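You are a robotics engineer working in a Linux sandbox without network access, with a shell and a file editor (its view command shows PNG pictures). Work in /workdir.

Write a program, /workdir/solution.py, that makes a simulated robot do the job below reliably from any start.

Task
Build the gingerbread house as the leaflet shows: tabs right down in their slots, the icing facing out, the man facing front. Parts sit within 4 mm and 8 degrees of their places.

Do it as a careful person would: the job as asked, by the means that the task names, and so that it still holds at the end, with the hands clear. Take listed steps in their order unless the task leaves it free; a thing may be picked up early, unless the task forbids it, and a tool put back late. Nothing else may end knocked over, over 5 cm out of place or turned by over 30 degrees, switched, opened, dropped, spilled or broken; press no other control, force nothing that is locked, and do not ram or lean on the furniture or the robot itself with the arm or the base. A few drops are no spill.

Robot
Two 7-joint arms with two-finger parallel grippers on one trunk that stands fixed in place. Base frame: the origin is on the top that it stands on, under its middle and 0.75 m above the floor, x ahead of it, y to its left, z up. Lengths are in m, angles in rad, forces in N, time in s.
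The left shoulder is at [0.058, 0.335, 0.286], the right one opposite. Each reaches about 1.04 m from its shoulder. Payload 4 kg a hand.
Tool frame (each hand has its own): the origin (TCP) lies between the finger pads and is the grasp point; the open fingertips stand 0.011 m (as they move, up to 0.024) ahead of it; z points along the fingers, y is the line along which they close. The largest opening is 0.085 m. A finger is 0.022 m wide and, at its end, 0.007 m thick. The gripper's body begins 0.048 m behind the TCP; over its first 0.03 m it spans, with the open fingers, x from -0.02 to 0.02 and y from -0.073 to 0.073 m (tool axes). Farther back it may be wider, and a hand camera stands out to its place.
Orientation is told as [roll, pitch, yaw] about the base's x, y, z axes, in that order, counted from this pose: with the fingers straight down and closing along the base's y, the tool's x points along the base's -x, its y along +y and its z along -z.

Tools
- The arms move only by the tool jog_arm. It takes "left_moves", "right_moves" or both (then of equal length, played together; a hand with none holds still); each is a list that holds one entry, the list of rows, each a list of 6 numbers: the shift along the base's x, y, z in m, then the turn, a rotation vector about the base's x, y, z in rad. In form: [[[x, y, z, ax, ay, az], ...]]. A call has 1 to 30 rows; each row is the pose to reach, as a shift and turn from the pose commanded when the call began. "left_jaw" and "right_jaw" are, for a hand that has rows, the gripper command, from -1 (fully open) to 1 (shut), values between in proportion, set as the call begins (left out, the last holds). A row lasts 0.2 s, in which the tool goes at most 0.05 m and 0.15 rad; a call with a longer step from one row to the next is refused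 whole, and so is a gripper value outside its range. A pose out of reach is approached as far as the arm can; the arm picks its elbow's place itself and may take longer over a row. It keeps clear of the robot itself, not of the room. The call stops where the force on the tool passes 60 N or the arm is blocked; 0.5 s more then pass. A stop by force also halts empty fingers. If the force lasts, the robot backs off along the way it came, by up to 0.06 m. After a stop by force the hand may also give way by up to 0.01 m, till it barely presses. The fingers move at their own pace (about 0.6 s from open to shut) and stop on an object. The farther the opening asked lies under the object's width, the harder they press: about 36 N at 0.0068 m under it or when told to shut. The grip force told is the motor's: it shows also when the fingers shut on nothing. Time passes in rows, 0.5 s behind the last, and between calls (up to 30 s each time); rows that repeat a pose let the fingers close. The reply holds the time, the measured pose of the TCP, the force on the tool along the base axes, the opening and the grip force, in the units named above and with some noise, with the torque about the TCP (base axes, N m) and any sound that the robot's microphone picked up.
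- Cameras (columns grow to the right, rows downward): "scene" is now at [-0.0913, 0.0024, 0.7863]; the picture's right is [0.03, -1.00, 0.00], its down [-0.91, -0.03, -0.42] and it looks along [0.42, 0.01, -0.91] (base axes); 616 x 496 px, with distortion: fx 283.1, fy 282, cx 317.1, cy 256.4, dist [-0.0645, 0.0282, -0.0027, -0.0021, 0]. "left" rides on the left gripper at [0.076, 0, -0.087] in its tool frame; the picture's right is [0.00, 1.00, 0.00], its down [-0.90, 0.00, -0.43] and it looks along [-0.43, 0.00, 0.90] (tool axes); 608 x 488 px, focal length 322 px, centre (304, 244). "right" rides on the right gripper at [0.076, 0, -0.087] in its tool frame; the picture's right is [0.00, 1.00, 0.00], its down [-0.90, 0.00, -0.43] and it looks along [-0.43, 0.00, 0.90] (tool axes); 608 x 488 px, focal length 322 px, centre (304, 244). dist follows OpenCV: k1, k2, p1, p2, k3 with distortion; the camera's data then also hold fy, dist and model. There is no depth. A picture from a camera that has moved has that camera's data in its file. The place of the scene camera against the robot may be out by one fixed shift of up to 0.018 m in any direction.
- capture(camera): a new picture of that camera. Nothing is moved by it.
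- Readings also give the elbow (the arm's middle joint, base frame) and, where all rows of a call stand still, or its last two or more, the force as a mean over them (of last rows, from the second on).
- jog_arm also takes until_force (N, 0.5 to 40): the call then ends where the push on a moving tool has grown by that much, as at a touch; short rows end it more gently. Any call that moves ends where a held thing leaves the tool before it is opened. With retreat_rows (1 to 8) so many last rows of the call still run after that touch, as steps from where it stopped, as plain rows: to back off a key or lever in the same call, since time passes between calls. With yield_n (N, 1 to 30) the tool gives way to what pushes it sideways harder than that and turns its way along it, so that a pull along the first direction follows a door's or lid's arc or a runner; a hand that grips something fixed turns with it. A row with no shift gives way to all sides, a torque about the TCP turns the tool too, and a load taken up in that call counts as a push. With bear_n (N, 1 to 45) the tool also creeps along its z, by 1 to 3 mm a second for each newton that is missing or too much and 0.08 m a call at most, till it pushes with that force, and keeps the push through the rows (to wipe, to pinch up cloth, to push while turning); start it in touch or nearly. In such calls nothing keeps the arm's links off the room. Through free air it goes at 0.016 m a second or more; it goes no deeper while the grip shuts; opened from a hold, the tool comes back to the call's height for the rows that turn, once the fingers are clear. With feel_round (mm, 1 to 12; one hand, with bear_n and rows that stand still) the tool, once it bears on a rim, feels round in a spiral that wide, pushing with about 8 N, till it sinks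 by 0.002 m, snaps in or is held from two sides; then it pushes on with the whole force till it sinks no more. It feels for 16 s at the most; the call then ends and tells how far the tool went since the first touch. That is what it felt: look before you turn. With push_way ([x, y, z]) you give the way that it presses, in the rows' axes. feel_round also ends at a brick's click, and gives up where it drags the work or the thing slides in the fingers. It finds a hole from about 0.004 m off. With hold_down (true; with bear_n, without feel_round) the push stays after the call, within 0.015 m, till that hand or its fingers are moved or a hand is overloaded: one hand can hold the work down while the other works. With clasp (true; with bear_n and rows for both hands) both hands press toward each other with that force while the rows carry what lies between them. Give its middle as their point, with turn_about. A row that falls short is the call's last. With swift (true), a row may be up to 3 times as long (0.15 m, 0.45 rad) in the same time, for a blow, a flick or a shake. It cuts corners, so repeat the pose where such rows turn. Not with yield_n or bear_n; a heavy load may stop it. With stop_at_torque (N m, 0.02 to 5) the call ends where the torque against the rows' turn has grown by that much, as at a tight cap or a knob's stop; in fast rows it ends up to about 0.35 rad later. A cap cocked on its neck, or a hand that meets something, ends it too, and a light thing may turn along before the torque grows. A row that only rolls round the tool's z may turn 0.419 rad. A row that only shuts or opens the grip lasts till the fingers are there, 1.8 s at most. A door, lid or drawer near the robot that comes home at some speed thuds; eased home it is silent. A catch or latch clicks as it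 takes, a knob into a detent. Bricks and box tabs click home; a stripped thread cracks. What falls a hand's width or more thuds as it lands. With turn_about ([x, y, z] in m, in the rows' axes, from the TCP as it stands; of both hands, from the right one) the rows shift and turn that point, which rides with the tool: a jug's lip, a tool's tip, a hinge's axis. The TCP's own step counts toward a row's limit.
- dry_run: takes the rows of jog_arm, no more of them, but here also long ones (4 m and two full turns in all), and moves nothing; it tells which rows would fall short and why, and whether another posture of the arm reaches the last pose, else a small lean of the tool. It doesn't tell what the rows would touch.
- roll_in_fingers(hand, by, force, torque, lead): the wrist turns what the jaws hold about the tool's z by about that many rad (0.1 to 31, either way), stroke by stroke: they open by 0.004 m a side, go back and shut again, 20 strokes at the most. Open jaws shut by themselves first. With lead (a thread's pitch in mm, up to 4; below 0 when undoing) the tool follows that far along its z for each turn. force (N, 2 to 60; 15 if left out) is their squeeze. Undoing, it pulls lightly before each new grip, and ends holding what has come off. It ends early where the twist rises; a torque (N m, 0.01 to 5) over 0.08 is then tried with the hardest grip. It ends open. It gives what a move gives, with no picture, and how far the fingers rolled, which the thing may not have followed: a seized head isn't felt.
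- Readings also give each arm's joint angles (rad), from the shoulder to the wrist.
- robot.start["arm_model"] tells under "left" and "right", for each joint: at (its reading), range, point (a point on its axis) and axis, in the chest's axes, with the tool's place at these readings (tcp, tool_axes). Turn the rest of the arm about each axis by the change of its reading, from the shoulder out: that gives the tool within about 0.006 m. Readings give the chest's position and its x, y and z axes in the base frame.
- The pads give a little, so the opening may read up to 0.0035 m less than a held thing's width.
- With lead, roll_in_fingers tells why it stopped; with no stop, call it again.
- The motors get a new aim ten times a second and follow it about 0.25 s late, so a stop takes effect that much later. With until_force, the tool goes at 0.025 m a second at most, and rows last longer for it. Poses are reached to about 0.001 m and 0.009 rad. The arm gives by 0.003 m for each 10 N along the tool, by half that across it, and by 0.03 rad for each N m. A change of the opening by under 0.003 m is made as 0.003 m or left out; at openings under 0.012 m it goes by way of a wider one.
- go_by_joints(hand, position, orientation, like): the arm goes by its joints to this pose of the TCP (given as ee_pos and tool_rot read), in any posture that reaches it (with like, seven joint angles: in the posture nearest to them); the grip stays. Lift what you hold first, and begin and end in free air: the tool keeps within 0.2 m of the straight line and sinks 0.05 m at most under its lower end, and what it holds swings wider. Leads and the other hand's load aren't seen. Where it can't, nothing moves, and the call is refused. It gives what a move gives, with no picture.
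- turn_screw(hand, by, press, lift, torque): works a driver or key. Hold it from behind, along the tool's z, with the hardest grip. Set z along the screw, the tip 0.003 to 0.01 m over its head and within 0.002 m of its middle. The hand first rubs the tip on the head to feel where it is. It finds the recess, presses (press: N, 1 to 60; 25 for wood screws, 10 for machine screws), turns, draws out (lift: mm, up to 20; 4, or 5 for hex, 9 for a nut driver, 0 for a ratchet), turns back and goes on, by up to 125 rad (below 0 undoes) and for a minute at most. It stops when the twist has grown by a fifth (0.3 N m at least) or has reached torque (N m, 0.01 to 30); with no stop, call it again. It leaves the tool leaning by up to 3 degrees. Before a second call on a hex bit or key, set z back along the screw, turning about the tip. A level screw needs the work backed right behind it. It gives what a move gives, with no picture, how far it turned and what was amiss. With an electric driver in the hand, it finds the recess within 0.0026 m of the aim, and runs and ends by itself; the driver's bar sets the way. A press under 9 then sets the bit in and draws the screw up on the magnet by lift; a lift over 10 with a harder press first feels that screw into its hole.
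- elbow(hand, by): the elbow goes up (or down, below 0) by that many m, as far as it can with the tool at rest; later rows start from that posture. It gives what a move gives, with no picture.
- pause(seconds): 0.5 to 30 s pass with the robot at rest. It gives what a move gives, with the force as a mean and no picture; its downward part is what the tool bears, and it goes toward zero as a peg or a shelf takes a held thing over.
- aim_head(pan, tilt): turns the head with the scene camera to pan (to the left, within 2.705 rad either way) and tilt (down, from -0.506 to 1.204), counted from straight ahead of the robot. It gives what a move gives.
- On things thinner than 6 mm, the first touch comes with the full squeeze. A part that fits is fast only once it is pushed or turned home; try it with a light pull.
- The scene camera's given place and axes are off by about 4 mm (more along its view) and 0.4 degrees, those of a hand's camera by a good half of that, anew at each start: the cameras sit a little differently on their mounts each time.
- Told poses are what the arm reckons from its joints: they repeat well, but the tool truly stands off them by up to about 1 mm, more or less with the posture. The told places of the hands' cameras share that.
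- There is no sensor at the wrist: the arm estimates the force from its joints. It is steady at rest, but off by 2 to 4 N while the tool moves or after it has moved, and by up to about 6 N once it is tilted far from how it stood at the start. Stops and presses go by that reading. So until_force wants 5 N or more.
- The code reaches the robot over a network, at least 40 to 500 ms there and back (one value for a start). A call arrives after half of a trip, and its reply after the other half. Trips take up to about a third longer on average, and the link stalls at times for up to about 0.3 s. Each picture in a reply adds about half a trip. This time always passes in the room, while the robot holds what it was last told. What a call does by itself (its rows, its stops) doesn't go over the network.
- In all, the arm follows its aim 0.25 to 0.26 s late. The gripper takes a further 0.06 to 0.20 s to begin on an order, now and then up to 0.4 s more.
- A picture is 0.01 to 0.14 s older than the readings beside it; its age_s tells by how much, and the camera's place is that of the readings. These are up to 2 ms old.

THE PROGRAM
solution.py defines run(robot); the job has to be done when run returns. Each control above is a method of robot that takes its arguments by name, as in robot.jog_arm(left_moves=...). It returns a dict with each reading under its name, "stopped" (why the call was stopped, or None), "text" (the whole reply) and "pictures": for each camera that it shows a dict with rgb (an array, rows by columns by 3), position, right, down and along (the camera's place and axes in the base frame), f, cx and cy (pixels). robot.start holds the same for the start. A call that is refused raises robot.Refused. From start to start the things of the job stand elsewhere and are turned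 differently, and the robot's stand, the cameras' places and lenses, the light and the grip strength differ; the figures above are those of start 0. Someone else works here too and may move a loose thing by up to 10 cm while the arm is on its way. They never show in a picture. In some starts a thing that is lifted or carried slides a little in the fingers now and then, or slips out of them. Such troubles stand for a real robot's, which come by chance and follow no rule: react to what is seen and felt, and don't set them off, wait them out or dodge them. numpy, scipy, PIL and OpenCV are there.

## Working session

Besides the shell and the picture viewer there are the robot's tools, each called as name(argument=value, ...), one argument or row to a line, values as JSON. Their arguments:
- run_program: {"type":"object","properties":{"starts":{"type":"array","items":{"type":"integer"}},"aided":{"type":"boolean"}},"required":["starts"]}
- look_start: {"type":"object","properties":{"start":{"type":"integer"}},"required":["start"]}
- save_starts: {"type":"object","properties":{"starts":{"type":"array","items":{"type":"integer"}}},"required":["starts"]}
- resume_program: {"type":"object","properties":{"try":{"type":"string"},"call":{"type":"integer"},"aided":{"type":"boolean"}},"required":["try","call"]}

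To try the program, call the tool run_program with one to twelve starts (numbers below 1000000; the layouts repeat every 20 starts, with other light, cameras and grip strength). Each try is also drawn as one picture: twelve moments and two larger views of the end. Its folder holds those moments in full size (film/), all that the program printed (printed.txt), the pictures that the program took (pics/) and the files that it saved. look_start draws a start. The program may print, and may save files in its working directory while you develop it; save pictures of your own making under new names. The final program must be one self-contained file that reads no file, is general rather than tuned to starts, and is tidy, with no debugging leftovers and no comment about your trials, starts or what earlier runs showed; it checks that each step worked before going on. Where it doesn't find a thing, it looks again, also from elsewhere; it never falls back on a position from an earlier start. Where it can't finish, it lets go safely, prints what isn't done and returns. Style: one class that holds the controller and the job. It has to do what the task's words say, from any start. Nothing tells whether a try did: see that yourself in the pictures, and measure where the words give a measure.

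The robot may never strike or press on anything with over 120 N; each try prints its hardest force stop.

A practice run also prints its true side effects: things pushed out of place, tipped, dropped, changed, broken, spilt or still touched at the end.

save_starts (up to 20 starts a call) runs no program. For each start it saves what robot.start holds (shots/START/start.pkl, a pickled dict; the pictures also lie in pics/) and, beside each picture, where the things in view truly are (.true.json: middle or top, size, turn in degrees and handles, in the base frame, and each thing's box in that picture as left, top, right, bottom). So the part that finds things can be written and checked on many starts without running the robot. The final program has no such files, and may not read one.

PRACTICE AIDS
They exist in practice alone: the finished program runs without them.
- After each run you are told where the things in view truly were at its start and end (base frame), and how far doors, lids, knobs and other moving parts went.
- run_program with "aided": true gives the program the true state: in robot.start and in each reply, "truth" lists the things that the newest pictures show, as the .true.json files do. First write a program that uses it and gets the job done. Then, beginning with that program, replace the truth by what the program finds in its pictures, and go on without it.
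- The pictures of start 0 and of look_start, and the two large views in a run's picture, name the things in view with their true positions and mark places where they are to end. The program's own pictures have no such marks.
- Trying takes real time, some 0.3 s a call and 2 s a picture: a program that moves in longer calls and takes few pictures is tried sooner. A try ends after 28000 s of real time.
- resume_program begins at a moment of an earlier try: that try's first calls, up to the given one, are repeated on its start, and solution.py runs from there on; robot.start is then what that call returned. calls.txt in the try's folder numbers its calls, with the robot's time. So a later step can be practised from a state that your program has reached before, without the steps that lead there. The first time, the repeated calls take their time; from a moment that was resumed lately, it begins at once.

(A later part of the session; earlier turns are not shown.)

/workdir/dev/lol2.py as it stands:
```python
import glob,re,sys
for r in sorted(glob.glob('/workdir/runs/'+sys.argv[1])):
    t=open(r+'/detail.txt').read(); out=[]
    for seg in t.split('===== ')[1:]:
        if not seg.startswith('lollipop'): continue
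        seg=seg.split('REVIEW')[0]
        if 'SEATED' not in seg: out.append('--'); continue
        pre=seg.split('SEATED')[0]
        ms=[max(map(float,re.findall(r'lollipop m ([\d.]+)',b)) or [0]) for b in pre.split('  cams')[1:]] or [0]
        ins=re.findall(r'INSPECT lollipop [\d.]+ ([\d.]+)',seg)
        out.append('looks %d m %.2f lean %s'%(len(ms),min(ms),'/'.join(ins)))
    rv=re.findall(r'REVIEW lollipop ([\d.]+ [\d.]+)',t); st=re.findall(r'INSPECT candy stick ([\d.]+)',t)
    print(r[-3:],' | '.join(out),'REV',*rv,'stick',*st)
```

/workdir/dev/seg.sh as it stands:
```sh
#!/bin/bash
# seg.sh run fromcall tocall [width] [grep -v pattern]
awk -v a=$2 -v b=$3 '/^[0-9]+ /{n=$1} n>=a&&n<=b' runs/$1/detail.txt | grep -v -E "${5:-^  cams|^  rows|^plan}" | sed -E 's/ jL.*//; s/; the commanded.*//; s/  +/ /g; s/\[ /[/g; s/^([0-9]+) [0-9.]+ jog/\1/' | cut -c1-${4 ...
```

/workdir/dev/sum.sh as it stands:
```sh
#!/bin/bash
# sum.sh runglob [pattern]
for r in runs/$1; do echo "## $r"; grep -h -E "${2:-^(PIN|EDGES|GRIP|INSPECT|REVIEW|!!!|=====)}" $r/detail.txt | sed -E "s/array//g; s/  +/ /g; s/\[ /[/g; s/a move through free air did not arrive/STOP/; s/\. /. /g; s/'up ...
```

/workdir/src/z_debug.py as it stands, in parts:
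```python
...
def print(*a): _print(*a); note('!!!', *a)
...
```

```bash
cd /workdir && ls runs | grep 021 | tr '\n' ' '; bash dev/sum.sh "021_start148" '^(PIN|EDGES|NOEDGES|NOPLAN|DRAG|!!!|=====)' 140 | tail -40; grep -n -E "blocked|reach|stopp|force" runs/021_start148/detail.txt | cut -c1-420 | head -8
```

```text
021_start148 021_start149 021_start150 021_start151 021_start152 021_start153 021_start154 021_start155 021_start156 021_start157 021_start158 021_start159 PIN 7 lollipop m 0.29/8 False TRUE? [] 0.6
PIN 8 lollipop m 0.49/184 (([-59., -161., 1.]), ([-0.98, 0.16, 0.11])) TRUE? [] 4.5
EDGES lollipop right [0. 0. 28.] offers True gap 9.5 cost 4.1
!!! lollipop: it has slipped out of the fingers
PIN 9 lollipop m 0.62/168 (([-62., -183., -9.]), ([-0.03, 1. , -0.02])) TRUE? [] 5.1
EDGES lollipop right [0. 0. 18.] offers True gap 4.7 cost 4.9
PIN 10 lollipop m 0.26/9 False TRUE? [] 0.7
PIN 11 lollipop m 0.47/140 (([-120., -160., -7.]), ([-0. , 1. , 0.01])) TRUE? [] 4.6
EDGES lollipop right [0. 0. 8.] offers True gap 5.6 cost 5.0
PIN 12 lollipop m 0.36/16 False TRUE? [] 0.6
PIN 13 lollipop m 0.52/213 (([0., -160., -8.]), ([0.14, 0.99, 0.01])) TRUE? [] 5.5
EDGES lollipop right [0. 0. 28.] offers True gap 5.4 cost 7.6
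PIN 14 lollipop m 0.68/19 False TRUE? [] 0.7
PIN 15 lollipop m 0.48/142 (([-120., -160., -8.]), ([0.13, 0.99, 0.01])) TRUE? [] 5.5
EDGES lollipop right [0. 0. 18.] offers True gap 4.8 cost 7.9
!!! lollipop: it has slipped out of the fingers
PIN 16 lollipop m 0.56/342 (([-2., -101., 4.]), ([-0.41, -0.87, 0.27])) TRUE? [] 5.2
EDGES lollipop right [0. 0. 8.] offers True gap 0.7 cost 9.0
!!! lollipop: the fingers found no hold on its edges
PIN 17 lollipop m 0.59/363 (([-2., -101., 3.]), ([0.36, 0.89, 0.27])) TRUE? [] 5.2
EDGES lollipop right [0. 0. 28.] offers True gap 5.7 cost 10.8
PIN 18 lollipop m 0.54/14 False TRUE? [] 0.6
PIN 19 lollipop m 0.49/147 (([-119., -161., -7.]), ([0.13, 0.99, 0.01])) TRUE? [] 5.1
EDGES lollipop right [0. 0. 18.] offers True gap 5.3 cost 10.8
PIN 20 lollipop m 0.42/8 False TRUE? [] 0.7
PIN 21 lollipop m 0.48/166 (([-60., -160., -7.]), ([0. , 0.98, -0.22])) TRUE? [] 4.4
EDGES lollipop right [0. 0. 8.] offers True gap 15.5 cost 10.5
PIN 22 lollipop m 0.25/1 False TRUE? [] 0.6
PIN 23 lollipop m 0.45/136 (([-119., -161., -7.]), ([0.09, -1. , 0.02])) TRUE? [] 4.8
EDGES lollipop right [0. 0. 28.] offers True gap 5.4 cost 13.6
!!! lollipop: it has slipped out of the fingers
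PIN 24 lollipop m 0.55/239 (([-59., -117., -10.]), ([-0.09, -0.99, -0.04])) TRUE? [] 5.0
EDGES lollipop right [0. 0. 18.] offers True gap 4.4 cost 14.2
PIN 25 lollipop m 0.17/7 False TRUE? [] 0.6
PIN 26 lollipop m 0.49/148 (([-121., -160., -7.]), ([0.11, 0.99, 0.02])) TRUE? [] 4.5
EDGES lollipop right [0. 0. 8.] offers True gap 5.2 cost 14.0
PIN 27 lollipop m 0.25/16 False TRUE? [] 0.6
PIN 28 lollipop m 0.47/141 (([-100., -160., -7.]), ([-0.12, 0.99, 0.01])) TRUE? [] 4.8
EDGES lollipop right [0. 0. 28.] offers True gap 6.3 cost 16.5
!!! lollipop: it does not lie where it was seen
648:379 616.5 jog 17 r [122.  -56.5 167.5] F [0.4, -0.6, 0.0] w 0.0853 0.1  right hand out of reach, approached as far as the arm can: row 15 (row 15: joint 4, 6 at its end (1 is at the shoulder); short by 0.012 m and 0.052 rad) jL [-0.4  0.6 -0.5  1.   0.3  1.6  0.7] jR [ 0.7  1.3 -0.1  0.   0.1  2.  -0. ]
651:380 618.5 jog 4 r [124.9 -53.7 164.5] F [0.3, 0.5, -0.7] w 0.0853 0.1  right hand out of reach, approached as far as the arm can: row 2 (row 2: joint 4, 6 at its end (1 is at the shoulder); short by 0.008 m and 0.017 rad)
654:381 619.5 jog 4 r [124.9 -53.7 164.4] F [0.3, 0.4, -0.7] w 0.0853 0.0  right hand out of reach, approached as far as the arm can: row 2 (row 2: joint 4, 6 at its end (1 is at the shoulder); short by 0.008 m and 0.035 rad)
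657:382 620.5 jog 4 r [124.9 -53.7 164.4] F [0.2, 0.4, -0.7] w 0.0853 0.1  right hand out of reach, approached as far as the arm can: row 2 (row 2: joint 4, 6 at its end (1 is at the shoulder); short by 0.008 m and 0.035 rad)
660:383 621.5 jog 4 r [124.9 -53.7 164.4] F [0.3, 0.5, -0.7] w 0.0853 0.0  right hand out of reach, approached as far as the arm can: row 2 (row 2: joint 4, 6 at its end (1 is at the shoulder); short by 0.008 m and 0.035 rad)
663:384 622.5 jog 4 r [124.9 -53.7 164.4] F [0.3, 0.5, -0.7] w 0.0853 0.0  right hand out of reach, approached as far as the arm can: row 2 (row 2: joint 4, 6 at its end (1 is at the shoulder); short by 0.008 m and 0.035 rad)
666:385 623.6 jog 4 r [124.9 -53.7 164.4] F [0.3, 0.5, -0.7] w 0.0853 0.1  right hand out of reach, approached as far as the arm can: row 2 (row 2: joint 4, 6 at its end (1 is at the shoulder); short by 0.008 m and 0.035 rad)
669:386 624.6 jog 4 r [124.9 -53.7 164.4] F [0.3, 0.4, -0.6] w 0.0853 0.0  right hand out of reach, approached as far as the arm can: row 2 (row 2: joint 4, 6 at its end (1 is at the shoulder); short by 0.008 m and 0.035 rad)
```

```bash
cd /workdir && python3 dev/lol2.py "021_*" | tail -32
```

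```text
148 looks 4 m 0.51 lean 5.0/5.0/5.8/5.2/0.2 | -- | -- REV 0.8 0.6 stick 0.6
149 looks 4 m 0.42 lean 1.1 | looks 4 m 0.48 lean 5.8/0.5 REV 0.8 0.4 0.7 0.5 stick 0.4
150 looks 4 m 0.50 lean 0.4 | looks 4 m 0.81 lean 5.7/1.9/2.2/5.0/5.4/1.0 REV 0.6 0.4 0.7 0.4 stick 1.0
151  REV stick
152 -- | looks 4 m 0.54 lean  REV stick 0.8
153 looks 4 m 0.57 lean 0.9 | looks 4 m 0.79 lean 0.3 REV 0.9 0.4 0.6 0.2 stick 0.5
154 looks 4 m 0.58 lean 6.1/4.8/0.3 | looks 4 m 0.65 lean 1.8/0.5 REV 0.8 0.5 0.5 0.1 stick 1.3
155 looks 4 m 0.38 lean 1.1 | -- REV stick 0.4
156 looks 11 m 0.26 lean 0.5 | -- REV stick 0.6
157  REV stick
158 looks 4 m 0.44 lean 5.8/2.0/5.2/5.0/0.2 | looks 4 m 0.62 lean 4.9/5.1/4.9/5.0/4.7/4.9/4.9/5.6/5.0/0.9 REV 0.6 0.5 0.5 0.5 stick 0.4
159 looks 4 m 0.52 lean 5.0/4.9/6.0/5.1/0.4 | looks 4 m 0.86 lean 5.7/5.0/0.4 REV 0.7 0.7 0.5 0.3 stick 0.3
```

```bash
cd /workdir && bash dev/seg.sh 021_start148 377 400 220 '^  cams|^  rows|^  fit'; for r in 158 159 157; do echo "## $r"; grep -B3 -A3 "did not arrive" runs/021_start$r/detail.txt | grep -v "^  fit\|^  cams" | sed -E 's/  +/ /g' | cut -c1-330 | head -14; done
```

```text
378 14 l [380.3 120.5 299.6] F [-0.1, 1.2, -0.4] w 0.0853 0.0 
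379 17 r [122. -56.5 167.5] F [0.4, -0.6, 0.0] w 0.0853 0.1 right hand out of reach, approached as far as the arm can: row 15 (row 15: joint 4, 6 at its end (1 is at the shoulder); short by 0.012 m and 0.052 rad)
!!! lollipop: a move through free air did not arrive
EDGES lollipop right [0. 0. 28.] offers True gap 1.5 cost 6.4
380 4 r [124.9 -53.7 164.5] F [0.3, 0.5, -0.7] w 0.0853 0.1 right hand out of reach, approached as far as the arm can: row 2 (row 2: joint 4, 6 at its end (1 is at the shoulder); short by 0.008 m and 0.017 rad)
!!! lollipop: a move through free air did not arrive
EDGES lollipop right [0. 0. 28.] offers True gap 1.5 cost 6.4
381 4 r [124.9 -53.7 164.4] F [0.3, 0.4, -0.7] w 0.0853 0.0 right hand out of reach, approached as far as the arm can: row 2 (row 2: joint 4, 6 at its end (1 is at the shoulder); short by 0.008 m and 0.035 rad)
!!! lollipop: a move through free air did not arrive
EDGES lollipop right [0. 0. 28.] offers True gap 1.5 cost 6.4
382 4 r [124.9 -53.7 164.4] F [0.2, 0.4, -0.7] w 0.0853 0.1 right hand out of reach, approached as far as the arm can: row 2 (row 2: joint 4, 6 at its end (1 is at the shoulder); short by 0.008 m and 0.035 rad)
!!! lollipop: a move through free air did not arrive
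EDGES lollipop right [0. 0. 28.] offers True gap 1.5 cost 6.4
383 4 r [124.9 -53.7 164.4] F [0.3, 0.5, -0.7] w 0.0853 0.0 right hand out of reach, approached as far as the arm can: row 2 (row 2: joint 4, 6 at its end (1 is at the shoulder); short by 0.008 m and 0.035 rad)
!!! lollipop: a move through free air did not arrive
EDGES lollipop right [0. 0. 28.] offers True gap 1.5 cost 6.4
384 4 r [124.9 -53.7 164.4] F [0.3, 0.5, -0.7] w 0.0853 0.0 right hand out of reach, approached as far as the arm can: row 2 (row 2: joint 4, 6 at its end (1 is at the shoulder); short by 0.008 m and 0.035 rad)
!!! lollipop: a move through free air did not arrive
EDGES lollipop right [0. 0. 28.] offers True gap 1.5 cost 6.4
385 4 r [124.9 -53.7 164.4] F [0.3, 0.5, -0.7] w 0.0853 0.1 right hand out of reach, approached as far as the arm can: row 2 (row 2: joint 4, 6 at its end (1 is at the shoulder); short by 0.008 m and 0.035 rad)
!!! lollipop: a move through free air did not arrive
EDGES lollipop right [0. 0. 28.] offers True gap 1.5 cost 6.4
386 4 r [124.9 -53.7 164.4] F [0.3, 0.4, -0.6] w 0.0853 0.0 right hand out of reach, approached as far as the arm can: row 2 (row 2: joint 4, 6 at its end (1 is at the shoulder); short by 0.008 m and 0.035 rad)
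!!! lollipop: a move through free air did not arrive
387 16 r [-260.6 -500.4 250.1] F [0.1, 0.1, -0.4] w 0.0853 0.1 
388 9 l [100.1 49.5 280. ] F [0.6, 0.7, -0.7] w 0.0853 0.1 
===== man call 388
plan man [-0. -3.64 58.12 9.42 -9.42 89.64] gaps [18.29 9.19]
389 12 l [-194.6 -164.5 100.1] F [-0.4, 0.1, 1.5] w 0.0533 0.0 
plan man [-0. -3.64 58.12 9.42 -9.42 89.64] gaps [17.7 9.19]
391 8 lU [-194.9 -153.8 45.5] F [1.0, 1.7, 0.6] w 0.0533 0.0 
392 2 l [-194.9 -153.7 45.2] F [1.0, 1.8, 0.8] w 0.0432 2.3 
GRIP man left 43.2/2.3
393 3 l [-195.2 -153.6 66. ] F [-1.1, 0.9, 0.2] w 0.0432 2.4 
394 19 l [-193.5 -77.9 102.7] F [-0.1, 1.5, 1.0] w 0.0432 1.7 
397 18 l [-35.5 -80.9 70. ] F [-0.3, 0.9, 0.1] w 0.0432 2.4 
400 7 lU [-36.1 -81.2 48. ] F [0.0, 1.8, 1.8] w 0.0432 2.1 
SEATED man [-0.15 1.99 -1.44 0.48 0.29 -0.01]
## 158
57 124.4 jog 3 l [ -0.9 -27.8 129.5] F [0.7, -0.3, -0.6] w 0.0196 0.2 
58 125.8 jog 3 l [ -0.7 -27.6 129.7] F [0.5, -0.2, -0.7] w 0.0196 0.0 
59 126.9 jog 1 l [ -0.7 -27.7 129.6] F [0.7, -0.4, -0.6] w 0.008 1.4 
!!! door gable: a move through free air did not arrive
60 129.5 jog 9 l [ 0.8 -27.8 128.9] F [-0.8, 0.5, -0.4] w 0.008 2.0 
## 159
383 643.9 jog 3 l [ 92.1 -68.3 87.5] F [0.6, 0.1, 0.5] w 0.0198 0.0 
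384 645.3 jog 3 l [ 92.1 -68.3 87.3] F [0.6, 0.1, 0.4] w 0.0198 0.1 
385 646.6 jog 1 l [ 92. -68.3 87.1] F [0.1, -0.4, 0.5] w 0.008 2.3 
!!! fir: a move through free air did not arrive
386 649.2 jog 9 l [ 92.3 -67.7 87.2] F [0.3, -1.2, 2.2] w 0.008 2.2 
## 157
GRIP roof right 74.0/2.7
374 892.1 jog 4 r [ 112.8 -133.6 30.3] F [0.4, 0.0, -3.2] w 0.0736 1.9 
375 893.6 jog 24 r [ 101.7 -133.9 124. ] F [1.3, 0.0, -1.9] w 0.0736 2.1 stopped in row 4 (right hand): the held thing left the tool; the commanded pose is now the jL [-0.4 0.6 -0.6 1. 0.4 1.6 0.7] jR [ 0.7 0.9 0.5 1.1 -0.6 1.3 -1.9]
!!! roof: a move through free air did not arrive
376 899.3 jog 23 r [ 39.2 -160. 43.8] F [-0.8, 0.1, -1.4] w 0.0732 0.1 jL [-0.4 0.6 -0.6 1. 0.4 1.6 0.7] jR [ 0.5 0.9 -0. 1.3 0. 1. 0.2]
377 901.9 jog 7 rU [ 40. -161.1 9.6] F [1.0, -0.5, 0.2] w 0.0732 1.4 stopped in row 7 (right hand): the force on the tool changed by as much as was asked; the 
378 903.1 jog 1 r [ 38.9 -159.6 7.6] F [0.0, 0.6, -2.4] w 0.0844 0.0 
--
GRIP roof right 74.0/2.8
438 1064.8 jog 5 r [ -90.1 -113.2 36. ] F [-0.5, 0.1, -3.5] w 0.074 1.7 
439 1066.0 jog 30 r [ -91.1 -113.2 124. ] F [0.7, 0.4, -2.2] w 0.074 1.9 stopped in row 3 (right hand): the held thing left the tool; the commanded pose is now the jL [-0.5 0.6 -0.7 1. 0.4 1.6 0.7] jR [ 0.1 0.6 -0.5 1.8 0.2 0.9 2.2]
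!!! roof: a move through free air did not arrive
440 1071.8 jog 21 r [ 156.4 -159.8 89.5] F [1.4, -1.0, 5.1] w 0.0748 6.1 stopped in row 21 (right hand): the arm was blocked; the commanded pose is now the measure stops so far: 1 jL [-0.5 0.6 -0.7 1. 0.4 1.6 0.7] jR [ 0.6 1. 0. 0.7 -0. 1.3 0.2]
!!! roof: a move through free air did not arrive
```

```bash
cd /workdir && grep -n "GRIP lollipop left\|GRIP lollipop right" runs/021_start155/detail.txt | cut -c1-120 | tail -12; cat dev/ov.py | head -30
```

```text
1287:GRIP lollipop right 4.8/5.5
1366:GRIP lollipop right 3.9/21.2
1442:GRIP lollipop right 3.9/21.5
1517:GRIP lollipop right 3.9/20.3
1596:GRIP lollipop left 3.7/20.5
1655:GRIP lollipop right 3.9/4.4
1846:GRIP lollipop left 3.9/3.8
1908:GRIP lollipop right 3.9/5.4
1985:GRIP lollipop right 3.9/20.7
2060:GRIP lollipop right 3.9/20.9
2136:GRIP lollipop left 3.9/21.3
2198:GRIP lollipop right 3.9/20.7
"""usage: ov.py out.png scale crop run:fit[:viewpos] ...  -> overlays of the loose thing(s) of logged fits"""
import sys; sys.path.insert(0,'/workdir/dev')
from tv import *
def things_of(snap):
    out=[]
    for s in snap:
        sh=KIT.get(s['name']) or plate(oblong(0,s['size'][5]/MM/2,2*s['size'][3]/MM,s['size'][5]/MM),thickness=24)
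        out.append(Record(name=s['name'],shape=sh,pose=s['pose']))
    return out
_c={}
def get(run):
    if run not in _c: _c[run]=load(run),pickle.load(open(f'/workdir/runs/{run}/fits.pkl','rb'))
    return _c[run]
def views_of(run,k,before=False):
    L,F=get(run); f=F['fits'][k]; vs=[]
    for i,c in zip(f['views'],f['cams0' if before else 'cams']):
        v=mk(L[i],F['mounts']); v.camera=c; vs.append(v)
    th=things_of(f['things0' if before else 'things'])
    return vs,th,[th[i[0]] for i,_,_ in f['loose'] if i]
if __name__=='__main__':
    ims=[]
    for a in sys.argv[4:]:
        p=a.split(':'); vs,th,lo=views_of(p[0],int(p[1]))
        for v in ([vs[int(p[2])]] if len(p)>2 else vs):
            ims.append(overlay(v,th,lo or None,int(sys.argv[2]),int(sys.argv[3]) or None))
    tile(ims,sys.argv[1],1500)
```

```bash
cd /workdir && awk '/^PIN .* lollipop m 0\.[0-9]+\/[0-9]+ \(/ {last=NR} {a[NR]=$0} END{}' /dev/null; grep -n "m 0.17/21" runs/021_start155/detail.txt | cut -c1-200; L=$(grep -n "m 0.17/21" runs/021_start155/detail.txt | head -1 | cut -d: -f1); sed -n "$((L-34)),$((L+3))p" runs/021_start155/detail.txt | sed -E 's/ jL.*//; s/  +/ /g; s/\[ /[/g' | cut -c1-170
```

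```text
1077:  fit 674 [185, 186] lollipop m 0.17/21 moved [-0.1   2.13  0.48  1.21 -0.88 -1.03] at [  20.86 -156.49  260.62  -38.32 -118.41  -25.38]
1100:  fit 683 [188, 189] lollipop m 0.17/21 moved [-0.85  0.25 -0.27  0.11  0.15 -0.  ] off [-1.19 -0.27 17.94 -0.04  0.19  0.02]
464 1046.8 jog 16 r [-236.9 21.6 92.6] F [-0.3, 0.4, 1.9] w 0.0851 0.2 
466 1048.5 jog 1 r [-237.8 20.9 52.1] F [-0.9, 0.4, 2.7] w 0.0851 0.0 
 fit 650 [183, 184] lollipop m 0.55/131 moved [0.35 0.09 0.06 0. 0.64 -0. ] at [-256.32 21.05 -6.76 -67.1 71.84 -67.47]
 fit 651 [183, 184] lollipop m 0.49/118 moved [0.39 0.04 -0.59 -0.04 0.55 0.09] at [-256.98 21.01 -6.71 -67.1 71.85 -67.32]
468 1050.7 jog 1 r [-238.1 20.4 42.4] F [-1.5, 1.0, 2.2] w 0.0152 0.1 
469 1053.3 jog 7 rU [-237.4 21.1 10. ] F [-1.2, 1.4, 3.3] w 0.0152 0.1 stopped in row 7 (right hand): the force on the tool changed by as much as was asked; the 
470 1054.3 jog 1 r [-238.1 20.9 11.3] F [-1.7, 1.2, 1.8] w 0.0152 0.1 
471 1055.8 jog 2 r [-237.9 21. 11.4] F [-1.6, 1.1, 1.8] w 0.0044 21.3 
GRIP lollipop right 4.4/21.3
472 1057.7 jog 5 r [-237.6 20.5 32.4] F [-0.7, 1.0, 0.9] w 0.0044 21.3 
473 1062.7 jog 19 r [-30.5 -140.3 190.4] F [-2.9, 0.8, 1.0] w 0.0044 21.3 
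474 1068.2 jog 23 l [35.8 -46. 329. ] F [0.2, -1.1, 0.2] w 0.0849 0.1 
 fit 652 [185, 186] lollipop m 0.28/28 moved [1.87 2.41 0.22 1.27 -3.04 -1.7 ] at [-17.09 -124.19 172.45 0.44 -3.4 -33.95]
 fit 653 [185, 186] lollipop m 0.31/27 moved [-2.42 1.72 0.43 0.63 3.51 0.7 ] at [-29.66 -137.46 173.72 -14.63 8.23 -29.79]
 fit 654 [185, 186] lollipop m 0.43/32 moved [1.4 1.25 -0.05 1.08 -1.25 -1.59] at [-15.24 -123.94 172.5 1.16 -4.93 -35.51]
 fit 655 [185, 186] lollipop m 0.38/27 moved [0.55 1.97 -0.29 -0.36 0.57 1.14] at [-29.88 -119.76 170.65 1.49 13.45 -25.14]
 fit 656 [185, 186] lollipop m 0.27/21 moved [1.42 -0.62 0.77 -0.74 -0.05 0.21] at [-48.32 -126.42 179.12 -5.05 29.8 -23.37]
 fit 657 [185, 186] lollipop m 0.26/31 moved [1.45 2.77 1.32 -0.52 -0.82 -0.55] at [-64.05 -97.42 205.74 19.1 62.75 -22.84]
 fit 658 [185, 186] lollipop m 0.30/25 moved [-1.44 0.14 0.6 0.11 0.33 -1.21] at [-14.31 -132.72 170.33 -7.77 -7.46 -37.4 ]
 fit 659 [185, 186] lollipop m 0.24/29 moved [-0.65 1.75 1.03 0.48 1.53 -0.18] at [-67.48 -100.89 207.56 15.6 67.33 -23.01]
 fit 660 [185, 186] lollipop m 0.37/32 moved [0.15 -2.07 0.08 0.52 -1.19 0.76] at [-15.06 -125. 170.69 -2.11 1.8 146.98]
 fit 661 [185, 186] lollipop m 0.33/26 moved [0.82 1.69 1.04 0.02 -2.01 -0.04] at [-7.7 -144.16 174.89 -17.13 -18.14 -39.73]
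 fit 662 [185, 186] lollipop m 0.33/38 moved [2.09 6.83 0.57 -0.25 -0.92 0.11] at [-55.66 -84.29 253.93 33.08 113.78 -24.05]
 fit 663 [185, 186] lollipop m 0.24/27 moved [0.52 6.32 0.44 -1.3 1.1 0.25] at [-62.33 -83.88 233.54 30.27 91.31 -26.81]
 fit 664 [185, 186] lollipop m 0.05/5 moved [-0.08 0.3 -0.8 -0.01 0.02 -0.06] at [3.37 -163.68 188.76 -31.43 -36.33 -34.63]
 fit 665 [185, 186] lollipop m 0.23/29 moved [-0.42 2.4 -1.3 1.08 1.14 0.02] at [33.22 -155.29 240.88 -28.49 -96.69 -23.31]
 fit 666 [185, 186] lollipop m 0.31/36 moved [1.08 -2.28 0.19 1.43 -0.1 -1.39] at [-18.53 -110.87 288.73 163.49 -46.96 8.08]
 fit 667 [185, 186] lollipop m 0.49/37 moved [0.31 0.58 0.12 0.9 -0.4 0.18] at [-14.66 -123.64 172.67 1.9 -5.6 -35.29]
 fit 668 [185, 186] lollipop m 0.23/17 moved [0.1 0.88 -0.47 0.15 0.7 1.81] at [-28.71 -118.47 170.63 4.56 11.61 -33.44]
 fit 669 [185, 186] lollipop m 0.29/22 moved [-0.53 0.78 -1.04 0.33 1.36 1.01] at [-15.41 -125.71 168.92 -0.32 -2.49 -32.24]
 fit 670 [185, 186] lollipop m 0.22/17 moved [0.01 -3.18 0.19 -0.02 0.42 -0.32] at [-13.94 -125.04 171.06 -5.78 1.76 144.37]
 fit 671 [185, 186] lollipop m 0.33/27 moved [-0.04 1.25 -0.87 0.99 0.59 1.09] at [-7.33 -139.77 172.23 -9.46 -14.91 -33.82]
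 fit 672 [185, 186] lollipop m 0.27/32 moved [0.17 -0.14 0.99 -1.14 -1.09 -0.55] at [-61.65 -94.25 256.77 30.76 112.86 -23.65]
 fit 673 [185, 186] lollipop m 0.24/35 moved [1.16 3.24 0.57 -1.16 0.32 1.07] at [-56.77 -92.12 198.12 21.02 54.93 -27.02]
 fit 674 [185, 186] lollipop m 0.17/21 moved [-0.1 2.13 0.48 1.21 -0.88 -1.03] at [20.86 -156.49 260.62 -38.32 -118.41 -25.38]
 fit 675 [185, 186] lollipop m 0.24/29 moved [1.11 1.38 1.14 -0.55 -1.48 -0.49] at [-68.26 -95.38 241.18 28.92 96.04 -19.53]
 fit 676 [185, 186] lollipop m 0.30/35 moved [-0.21 8.69 2.01 -0.45 0.43 0.81] at [-20.67 -114.72 285.96 52.89 163.92 2.3 ]
 fit 677 [185, 186] lollipop m 0.12/15 moved [0.6 0.05 0.25 0.16 0.15 1.21] at [-39.67 -113.2 284.02 48.25 150.07 -4.36]
```

```bash
cd /workdir && sed -n "1078,1104p" runs/021_start155/detail.txt | grep -v "^  fit 67[5-9]" | sed -E 's/ jL.*//; s/  +/ /g; s/\[ /[/g' | cut -c1-150; python3 dev/ov.py /tmp/a.png 3 80 021_start155:683
```

```text
PIN 15 lollipop m 0.49/37 (array([-21., -124., 232.]), 'up', array([0.08, 0.06, 0.99])) TRUE? [] 0.9
!!! lollipop: it does not stay where it was seen
plan lollipop [0. 0. 82.5 0. 0. 180. ] gaps [12.94 24.41]
477 1074.8 jog 16 l [-29.2 -123.4 308.6] F [0.7, -0.1, -0.4] w 0.02 0.0 
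 fit 680 [187] lollipop m 0.81/30 moved [2.5 1.93 -0.01 -0.07 0.17 -0.26] at [-11.55 -123.47 173.08 1.9 -5.41 -35.43]
 fit 681 [187] lollipop m 0.81/30 moved [2.5 1.93 -0.01 -0.07 0.17 -0.26] at [-11.55 -123.48 173.08 1.9 -5.41 -35.43]
plan lollipop [0. 0. 82.5 0. 0. 180. ] gaps [15.43 24.41]
479 1078.5 jog 8 lU [-19.6 -123.8 255.1] F [0.3, 0.5, 0.1] w 0.02 0.0 
480 1079.9 jog 2 l [-19.9 -123.8 255.4] F [0.2, 0.3, -0.1] w 0.0103 4.3 
GRIP lollipop left 10.3/4.3
481 1081.2 jog 1 r [-30.6 -140.2 190.3] F [-2.9, 0.9, 1.0] w 0.0168 0.0 
482 1083.2 jog 5 r [-64.9 -189. 190.4] F [-2.3, 2.5, 0.5] w 0.0168 0.1 
483 1084.7 jog 3 l [-20.1 -123.9 275.1] F [0.1, 2.3, -0.2] w 0.0097 3.3 
484 1091.5 jog 30 r [-260.2 -500.4 281.2] F [-1.9, 0.7, 2.4] w 0.0851 0.0 
485 1092.6 jog 1 r [-259.6 -500.4 250. ] F [-0.8, 1.2, 2.3] w 0.0851 0.0 
486 1096.8 jog 13 l [102.8 30. 90.7] F [-1.0, 1.0, 0.6] w 0.0097 2.9 
 cams 682 g 0.83 [-0.15 0.33 -0.15 -0.02 -0.01 0.01] [0.42 0.04 0.42 0.01 0.02 -0.01]
 fit 683 [188, 189] lollipop m 0.17/21 moved [-0.85 0.25 -0.27 0.11 0.15 -0. ] off [-1.19 -0.27 17.94 -0.04 0.19 0.02]
 fit 684 [188, 189] lollipop m 0.45/53 moved [-6.05 0.07 0.42 0.07 3.74 -0.02] off [-6.4 -0.45 18.63 -0.08 3.78 0.01]
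 fit 685 [188, 189] lollipop m 0.44/51 moved [-1.83 0.07 -0.73 0.03 2.29 0. ] off [-6.48 -0.45 19.58 -0.11 4.33 0.02]
 fit 686 [188, 189] lollipop m 0.45/52 moved [-1.85 0.07 -0.73 0.03 2.32 0. ] off [-6.49 -0.45 19.58 -0.11 4.36 0.02]
 fit 687 [188, 189] lollipop m 0.27/27 moved [-0.28 0.28 0.63 0.13 0.3 -0. ] off [-0.63 -0.23 22.33 -0.01 0.34 0.02]
```

View /tmp/a.png

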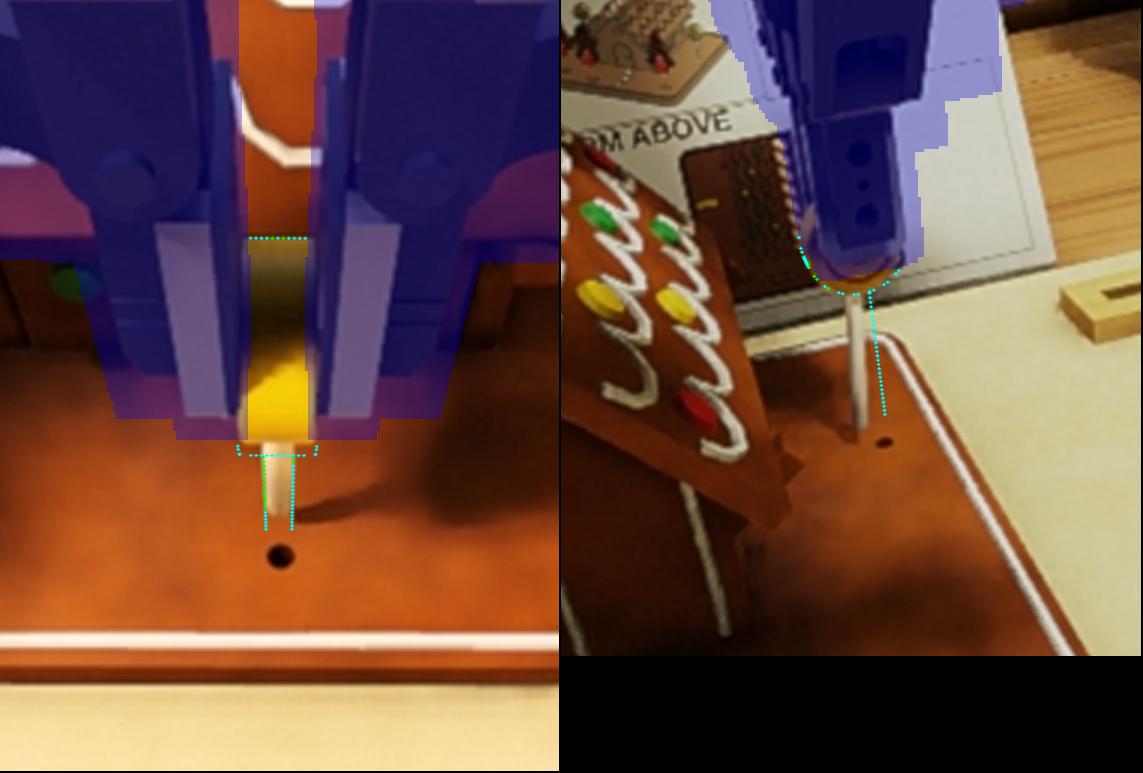

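```bash
cd /workdir && for r in runs/0{16,17,18,19,20,21}_*; do awk '/^EDGES/{e=$2" "$3" "$4; h=$0} /^GRIP/{ if(e!=""){print h" :: "$0}; e=""} /^plan /{e=""}' $r/detail.txt 2>/dev/null; done | grep -v lollipop | sed -E 's/offers //; s/gap.*:: GRIP [a-z]+( gable)? (left|right)//; s/EDGES //; s/  +/ /g; s/\[ /[/' | sort | cut -c1-120 | awk '{print}' | head -70
```

```text
fir left [0. 0. 19.] False 1 0.05 7.5
fir right [0. 0. 19.] True 1 0.0503 5.6
man left [0. 0. 12.] False 1 0.0345 10.9
man right [0. 0. 12.] True 1 0.0345 11.2
man right [0. 0. 12.] True 1 0.0345 11.9
roof left [10. 0. 37.3] False 74.4/2.9
roof right [-25. 0. 37.3] False 74.0/2.6
roof right [-50. 0. 37.3] True 74.4/2.9
roof right [-60. 0. 37.3] True 74.0/2.7
roof right [0. 0. 37.3] False 74.0/1.4 73.6/2.7
roof right [0. 0. 37.3] False 74.0/2.0 73.6/2.2 72.4/5.4
roof right [25. 0. 37.3] False 74.0/2.0 73.6/2.2 72.8/4.8
roof right [50. 0. 37.3] True 74.0/3.7
roof right [50. 0. 37.3] True 74.4/4.8
roof right [50. 0. 37.3] True 74.9/4.2
roof right [58. 0. 37.3] True 74.4/2.6
roof right [60. 0. 37.3] True 73.6/0.7 72.8/0.1 71.6/1.0 70.8/0.0 70.0/0.7 69.2/1.3 68.8/1.3
roof right [60. 0. 37.3] True 74.0/2.8
wall left [-15. 0. 30.6] False 1 0.0605 6.2
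wall left [0. 0. 30.6] False 1 0.0604 5.7
wall right [-41. 0. 35.4] True 5 0.048 4.4
wall right [41. 0. 35.4] True 7 0.0454 0.1
```

```bash
cd /workdir && for r in 151 150 154; do bash dev/sum.sh "021_start$r" '^(PIN|EDGES|NOEDGES|NOPLAN|DRAG|!!!|=====|GRIP man)' 130 | grep -v "=====" | head -24; done
```

```text
## runs/021_start151
!!! FORCED DROP window gable 23 28
!!! window gable: it has slipped out of the fingers
PIN 0 window gable m 0.09/57 False TRUE? [] 22.0
!!! window gable: it is nowhere to be seen
PIN 1 window gable m 0.26/141 (([-72., 94., 87.]), ([0. , 0.01, -1. ])) TRUE? [] 16.5
EDGES window gable right [0. 0. -2.5] offers True gap 36.3 cost 2.0
!!! window gable: it does not lie where it was seen
PIN 2 window gable m 0.24/131 False TRUE? [] 22.1
!!! window gable: it is nowhere to be seen
PIN 3 window gable m 0.21/54 False TRUE? [] 33.1
!!! window gable: it is nowhere to be seen
PIN 4 window gable m 0.11/53 False TRUE? [] 25.5
!!! window gable: it is nowhere to be seen
PIN 5 window gable m 0.15/55 False TRUE? [] 22.9
!!! window gable: it is nowhere to be seen
PIN 6 window gable m 0.25/138 (([-72., 94., 87.]), ([0., 0., -1.])) TRUE? [] 24.0
EDGES window gable right [0. 0. -2.5] offers True gap 38.3 cost 2.0
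!!! window gable: it does not lie where it was seen
PIN 7 window gable m 0.12/77 False TRUE? [] 22.9
!!! window gable: it is nowhere to be seen
!!! Not done: window gable, door gable, wall, wall, roof, roof, candy stick, lollipop, lollipop, man, fir, fir
## runs/021_start150
!!! FORCED DROP window gable 9 28
!!! window gable: it has slipped out of the fingers
PIN 0 window gable m 0.87/1858 (([-161., 83., 51.]), ([-0., 0., 1.])) TRUE? [] 16.6
GRIP man left 42.8/0.0 42.8/0.0 42.8/0.1 42.8/0.2 42.8/0.1 42.8/0.0 42.8/0.1 42.8/0.1 42.8/0.1 42.8/0.2 42.8/0.0 42.8/0.0 42.8/0.2
!!! man: the fingers found no hold on it
GRIP man left 42.8/0.1 42.8/0.1 42.8/0.0 42.8/0.1 42.8/0.1 42.8/0.2 42.8/0.1 42.8/0.1 42.8/0.1 42.8/0.1 42.8/0.1 42.8/0.0 42.8/0.0
!!! man: the fingers found no hold on it
GRIP man left 42.8/0.1 42.8/0.1 42.8/0.0 42.8/0.1 42.8/0.0 42.8/0.0 42.8/0.1 42.8/0.0 42.8/0.0 42.8/0.0 42.8/0.1 42.8/0.0 42.8/0.0
!!! man: the fingers found no hold on it
GRIP man left 42.8/0.1 42.8/0.0 42.8/0.0 42.8/0.0 42.8/0.1 42.8/0.1 42.8/0.0 42.8/0.0 42.8/0.2 42.8/0.0 42.8/0.0 42.8/0.0 42.8/0.0
!!! man: the fingers found no hold on it
GRIP man left 42.8/0.1 41.6/0.0 41.2/1.1 41.2/1.1 41.6/0.4 40.9/1.2 41.2/1.3
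!!! The house is built.
## runs/021_start154
!!! FORCED DROP wall 6 14
!!! wall: it has slipped out of the fingers
PIN 0 wall m 0.59/638 (([75., 0., 32.]), ([0. , 0.01, 1. ])) TRUE? [] 16.9
!!! wall: it does not go into its place
!!! wall: it does not go into its place
!!! FORCED DROP roof 16 18
!!! roof: it has slipped out of the fingers
PIN 1 roof m 0.63/1534 (([173., 22., 34.]), ([-0.12, -0.01, 0.99])) TRUE? [] 23.7
GRIP man left 42.0/0.0 41.6/1.1 41.6/0.5 41.6/0.6 41.2/1.8
!!! The house is built.
```

```bash
cd /workdir && cat > dev/grips.py <<'E'
import glob,sys,re,collections,numpy as np
first=collections.defaultdict(list); low=[]
for pat in sys.argv[1:]:
  for f in sorted(glob.glob(f'/workdir/runs/{pat}/detail.txt')):
    for l in open(f):
        m=re.match(r'GRIP (.*?) (left|right) (.*)',l)
        if not m or '/' not in l: continue
        t=[tuple(map(float,x.split('/'))) for x in m[3].split()]
        first[m[1],m[2]].append(t)
        if m[2]=='left' and (min(x[1] for x in t)<.5 or max(x[1] for x in t)>8) and m[1]!='candy stick': low.append((f.split('/')[3],m[1],m[3][:110]))
for k,v in first.items():
    F=np.array([t[0][1] for t in v]); W=np.array([t[0][0] for t in v])
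    print(k,len(v),'first F',np.percentile(F,[0,10,50,90,100]).round(1),'W',np.percentile(W,[0,10,50,90,100]).round(1),'tries max',max(map(len,v)),'final',np.percentile([t[-1][1] for t in v],[0,50,100]).round(1))
for x in low[:45]: print(*x)
print(len(low))
E
python3 dev/grips.py "019_*" "020_*" "021_*"
```

```text
('window gable', 'left') 33 first F [0.  0.4 1.5 4.9 5.3] W [7.5 7.5 8.  8.1 8.2] tries max 6 final [3.2 4.9 6.3]
('door gable', 'left') 32 first F [0.2 1.4 2.3 3.3 3.6] W [7.5 7.9 8.  8.1 8.2] tries max 7 final [ 2.9  4.7 14.3]
('wall', 'left') 63 first F [0.6 1.2 2.4 3.3 4. ] W [7.5 7.9 8.  8.1 8.2] tries max 8 final [ 3.   4.5 18.5]
('roof', 'left') 63 first F [ 0.   0.2  3.   5.7 33.6] W [ 6.   6.7  6.8  7.2 74.4] tries max 9 final [ 2.1  4.3 33.6]
('candy stick', 'left') 32 first F [ 3.5  4.7  6.6  7.7 11.5] W [15.1 15.5 16.  16.  16.1] tries max 1 final [ 3.5  6.6 11.5]
('lollipop', 'left') 141 first F [ 0.   0.4  1.8  4.1 31.2] W [ 3.7  9.5  9.9 10.1 10.8] tries max 14 final [ 0.   2.8 31.2]
('man', 'left') 28 first F [0.  0.1 1.8 3.3 5.8] W [42.  42.5 43.2 44.9 46. ] tries max 14 final [0.  2.1 5.8]
('fir', 'left') 50 first F [ 0.   0.8  2.7 20.9 28.3] W [6.5 7.1 8.  8.1 8.4] tries max 6 final [ 2.6  4.8 28.3]
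('lollipop', 'right') 80 first F [ 0.   0.1 18.7 30.7 31.4] W [ 3.6  3.6  4.4 26.8 27.6] tries max 6 final [ 0.  18.8 31.4]
('roof', 'right') 12 first F [0.7 1.5 2.7 4.2 4.8] W [73.6 74.  74.  74.4 74.9] tries max 7 final [1.3 2.8 5.4]
019_start128 door gable 8.1/3.0 8.1/1.4 8.1/0.9 8.1/0.4 8.1/0.3 7.5/6.0
019_start128 wall 8.1/2.0 8.1/1.7 8.1/0.8 8.1/0.3 8.1/0.3 8.1/0.1 7.5/5.5
019_start128 lollipop 9.9/0.4 9.9/0.5 9.9/0.0 9.9/0.1 9.9/0.1 9.6/5.0
019_start128 lollipop 9.9/1.7 9.9/1.3 9.9/1.3 9.9/0.9 9.9/0.2 9.9/0.1 9.9/0.0 9.9/0.1 9.9/0.1 9.6/4.7
019_start128 fir 6.9/28.3
019_start129 door gable 8.0/2.6 8.0/1.3 8.0/0.8 8.0/0.1 7.6/4.8
019_start129 wall 8.0/2.3 8.0/1.6 8.0/1.2 8.0/0.2 8.0/0.0 7.6/4.4
019_start129 wall 8.0/2.6 8.0/1.4 8.0/0.8 8.0/0.4 8.0/0.1 7.6/4.6
019_start130 door gable 7.9/2.3 7.9/1.5 7.9/0.4 7.9/0.1 7.9/0.0 7.7/4.7
019_start130 wall 7.9/2.9 7.9/1.4 7.9/1.4 7.9/0.1 7.9/0.0 7.7/5.1
019_start130 wall 7.9/2.6 7.9/1.8 7.9/1.2 7.9/0.5 7.9/0.1 7.7/4.8
019_start130 roof 6.8/0.4 6.8/2.3 6.8/3.5
019_start130 lollipop 9.9/1.6 9.9/1.1 9.9/0.8 9.9/0.3 9.9/0.1 9.7/4.6
019_start130 fir 7.9/0.7 7.9/0.1 7.9/0.0 7.7/4.8
019_start131 window gable 8.0/0.4 7.5/5.4
019_start131 door gable 8.0/3.0 8.0/2.4 8.0/1.2 8.0/0.5 8.0/0.1 8.0/0.1 7.5/6.3
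019_start131 wall 8.0/2.4 8.0/2.1 8.0/1.4 8.0/0.7 8.0/0.2 8.0/0.0 7.5/5.6
019_start131 fir 6.7/25.6
019_start132 door gable 8.0/1.3 8.0/0.6 7.6/14.3
019_start132 wall 8.0/2.8 8.0/1.2 8.0/0.6 8.0/0.1 7.6/3.0
019_start132 wall 8.0/1.4 8.0/0.5 8.0/0.1 7.6/3.0
019_start132 lollipop 9.9/1.6 9.9/0.9 9.9/0.4 9.9/0.0 9.5/2.8
019_start132 lollipop 9.9/0.4 9.9/0.1 9.9/0.2 9.9/0.1 9.9/0.0 9.5/3.2
019_start132 lollipop 9.9/0.9 9.9/0.2 9.9/0.1 9.9/0.1 9.9/0.0 9.5/3.3
019_start132 lollipop 9.9/0.1 9.9/0.1 9.9/0.1 9.9/0.1 9.5/2.5
019_start132 lollipop 9.9/1.0 9.9/0.8 9.9/0.0 9.9/0.0 9.9/0.0 9.9/0.1 9.9/0.2 9.9/0.1 9.9/0.1 9.5/2.9
019_start132 lollipop 9.9/0.5 9.9/0.0 9.5/3.2
019_start132 fir 7.6/14.4
019_start133 window gable 8.0/2.4 8.0/1.8 8.0/0.7 8.0/1.2 8.0/0.0 7.6/6.3
019_start133 wall 8.0/1.8 8.0/1.0 8.0/1.4 8.0/0.6 8.0/0.1 7.6/5.5
019_start133 roof 6.0/33.6
019_start134 window gable 8.2/2.4 8.2/1.6 8.2/0.7 8.2/0.3 7.5/5.4
019_start134 door gable 7.5/2.8 8.2/1.5 8.2/1.0 8.2/0.1 8.2/0.0 7.5/5.4
019_start134 wall 8.2/1.6 8.2/1.1 8.2/0.3 8.2/0.1 7.5/5.8
019_start134 roof 6.8/0.4 6.8/2.7 6.8/4.9
019_start134 man 44.9/0.1 42.5/0.0 41.5/0.7 41.1/1.6
019_start134 fir 8.2/1.5 8.2/1.1 8.2/0.8 8.2/0.6 7.1/25.1
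019_start135 window gable 8.1/0.4 7.5/5.1
019_start135 door gable 8.1/2.7 8.1/1.3 8.1/1.2 8.1/0.2 7.5/5.8
019_start135 wall 8.1/2.6 8.1/1.4 8.1/1.1 8.1/0.0 7.5/5.1
019_start135 lollipop 9.9/1.5 9.9/1.2 9.9/0.4 9.9/0.3 9.6/5.3
020_start136 window gable 7.9/0.9 7.9/0.8 7.9/0.1 7.6/4.5
020_start136 door gable 7.9/1.8 7.9/0.8 7.9/0.5 7.9/0.0 7.6/4.0
020_start136 wall 7.9/2.0 7.9/0.6 7.9/0.4 7.9/0.2 7.6/4.0
020_start136 wall 7.9/2.0 7.9/0.8 7.9/0.7 7.9/0.3 7.9/0.0 7.6/4.4
196
```

```bash
cd /workdir && cat dev/hv.py; python3 dev/hv.py /tmp/a.png 1 021_start151:0:0,1,3,5,6,7
```

```text
"""hv.py out scale run:hunt[:viewpos,...] -> pictures of a logged pin_down with its first seed drawn"""
import sys; sys.path.insert(0,'/workdir/dev')
from ov import *
ims=[]
for a in sys.argv[3:]:
    p=a.split(':'); L,F=get(p[0]); h=F['hunts'][int(p[1])]; th=things_of(h['things']); part=Record(name=h['name'],shape=KIT[h['name']],pose=h['seeds'][0])
    for k in (map(int,p[2].split(',')) if len(p)>2 else range(len(h['views']))):
        v=mk(L[h['views'][k]],F['mounts']); v.camera=h['cams'][k]
        ims.append(cv2.resize(overlay(v,th+[part],[part],1,None),None,fx=float(sys.argv[2]),fy=float(sys.argv[2])))
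tile(ims,sys.argv[1],1500)
```

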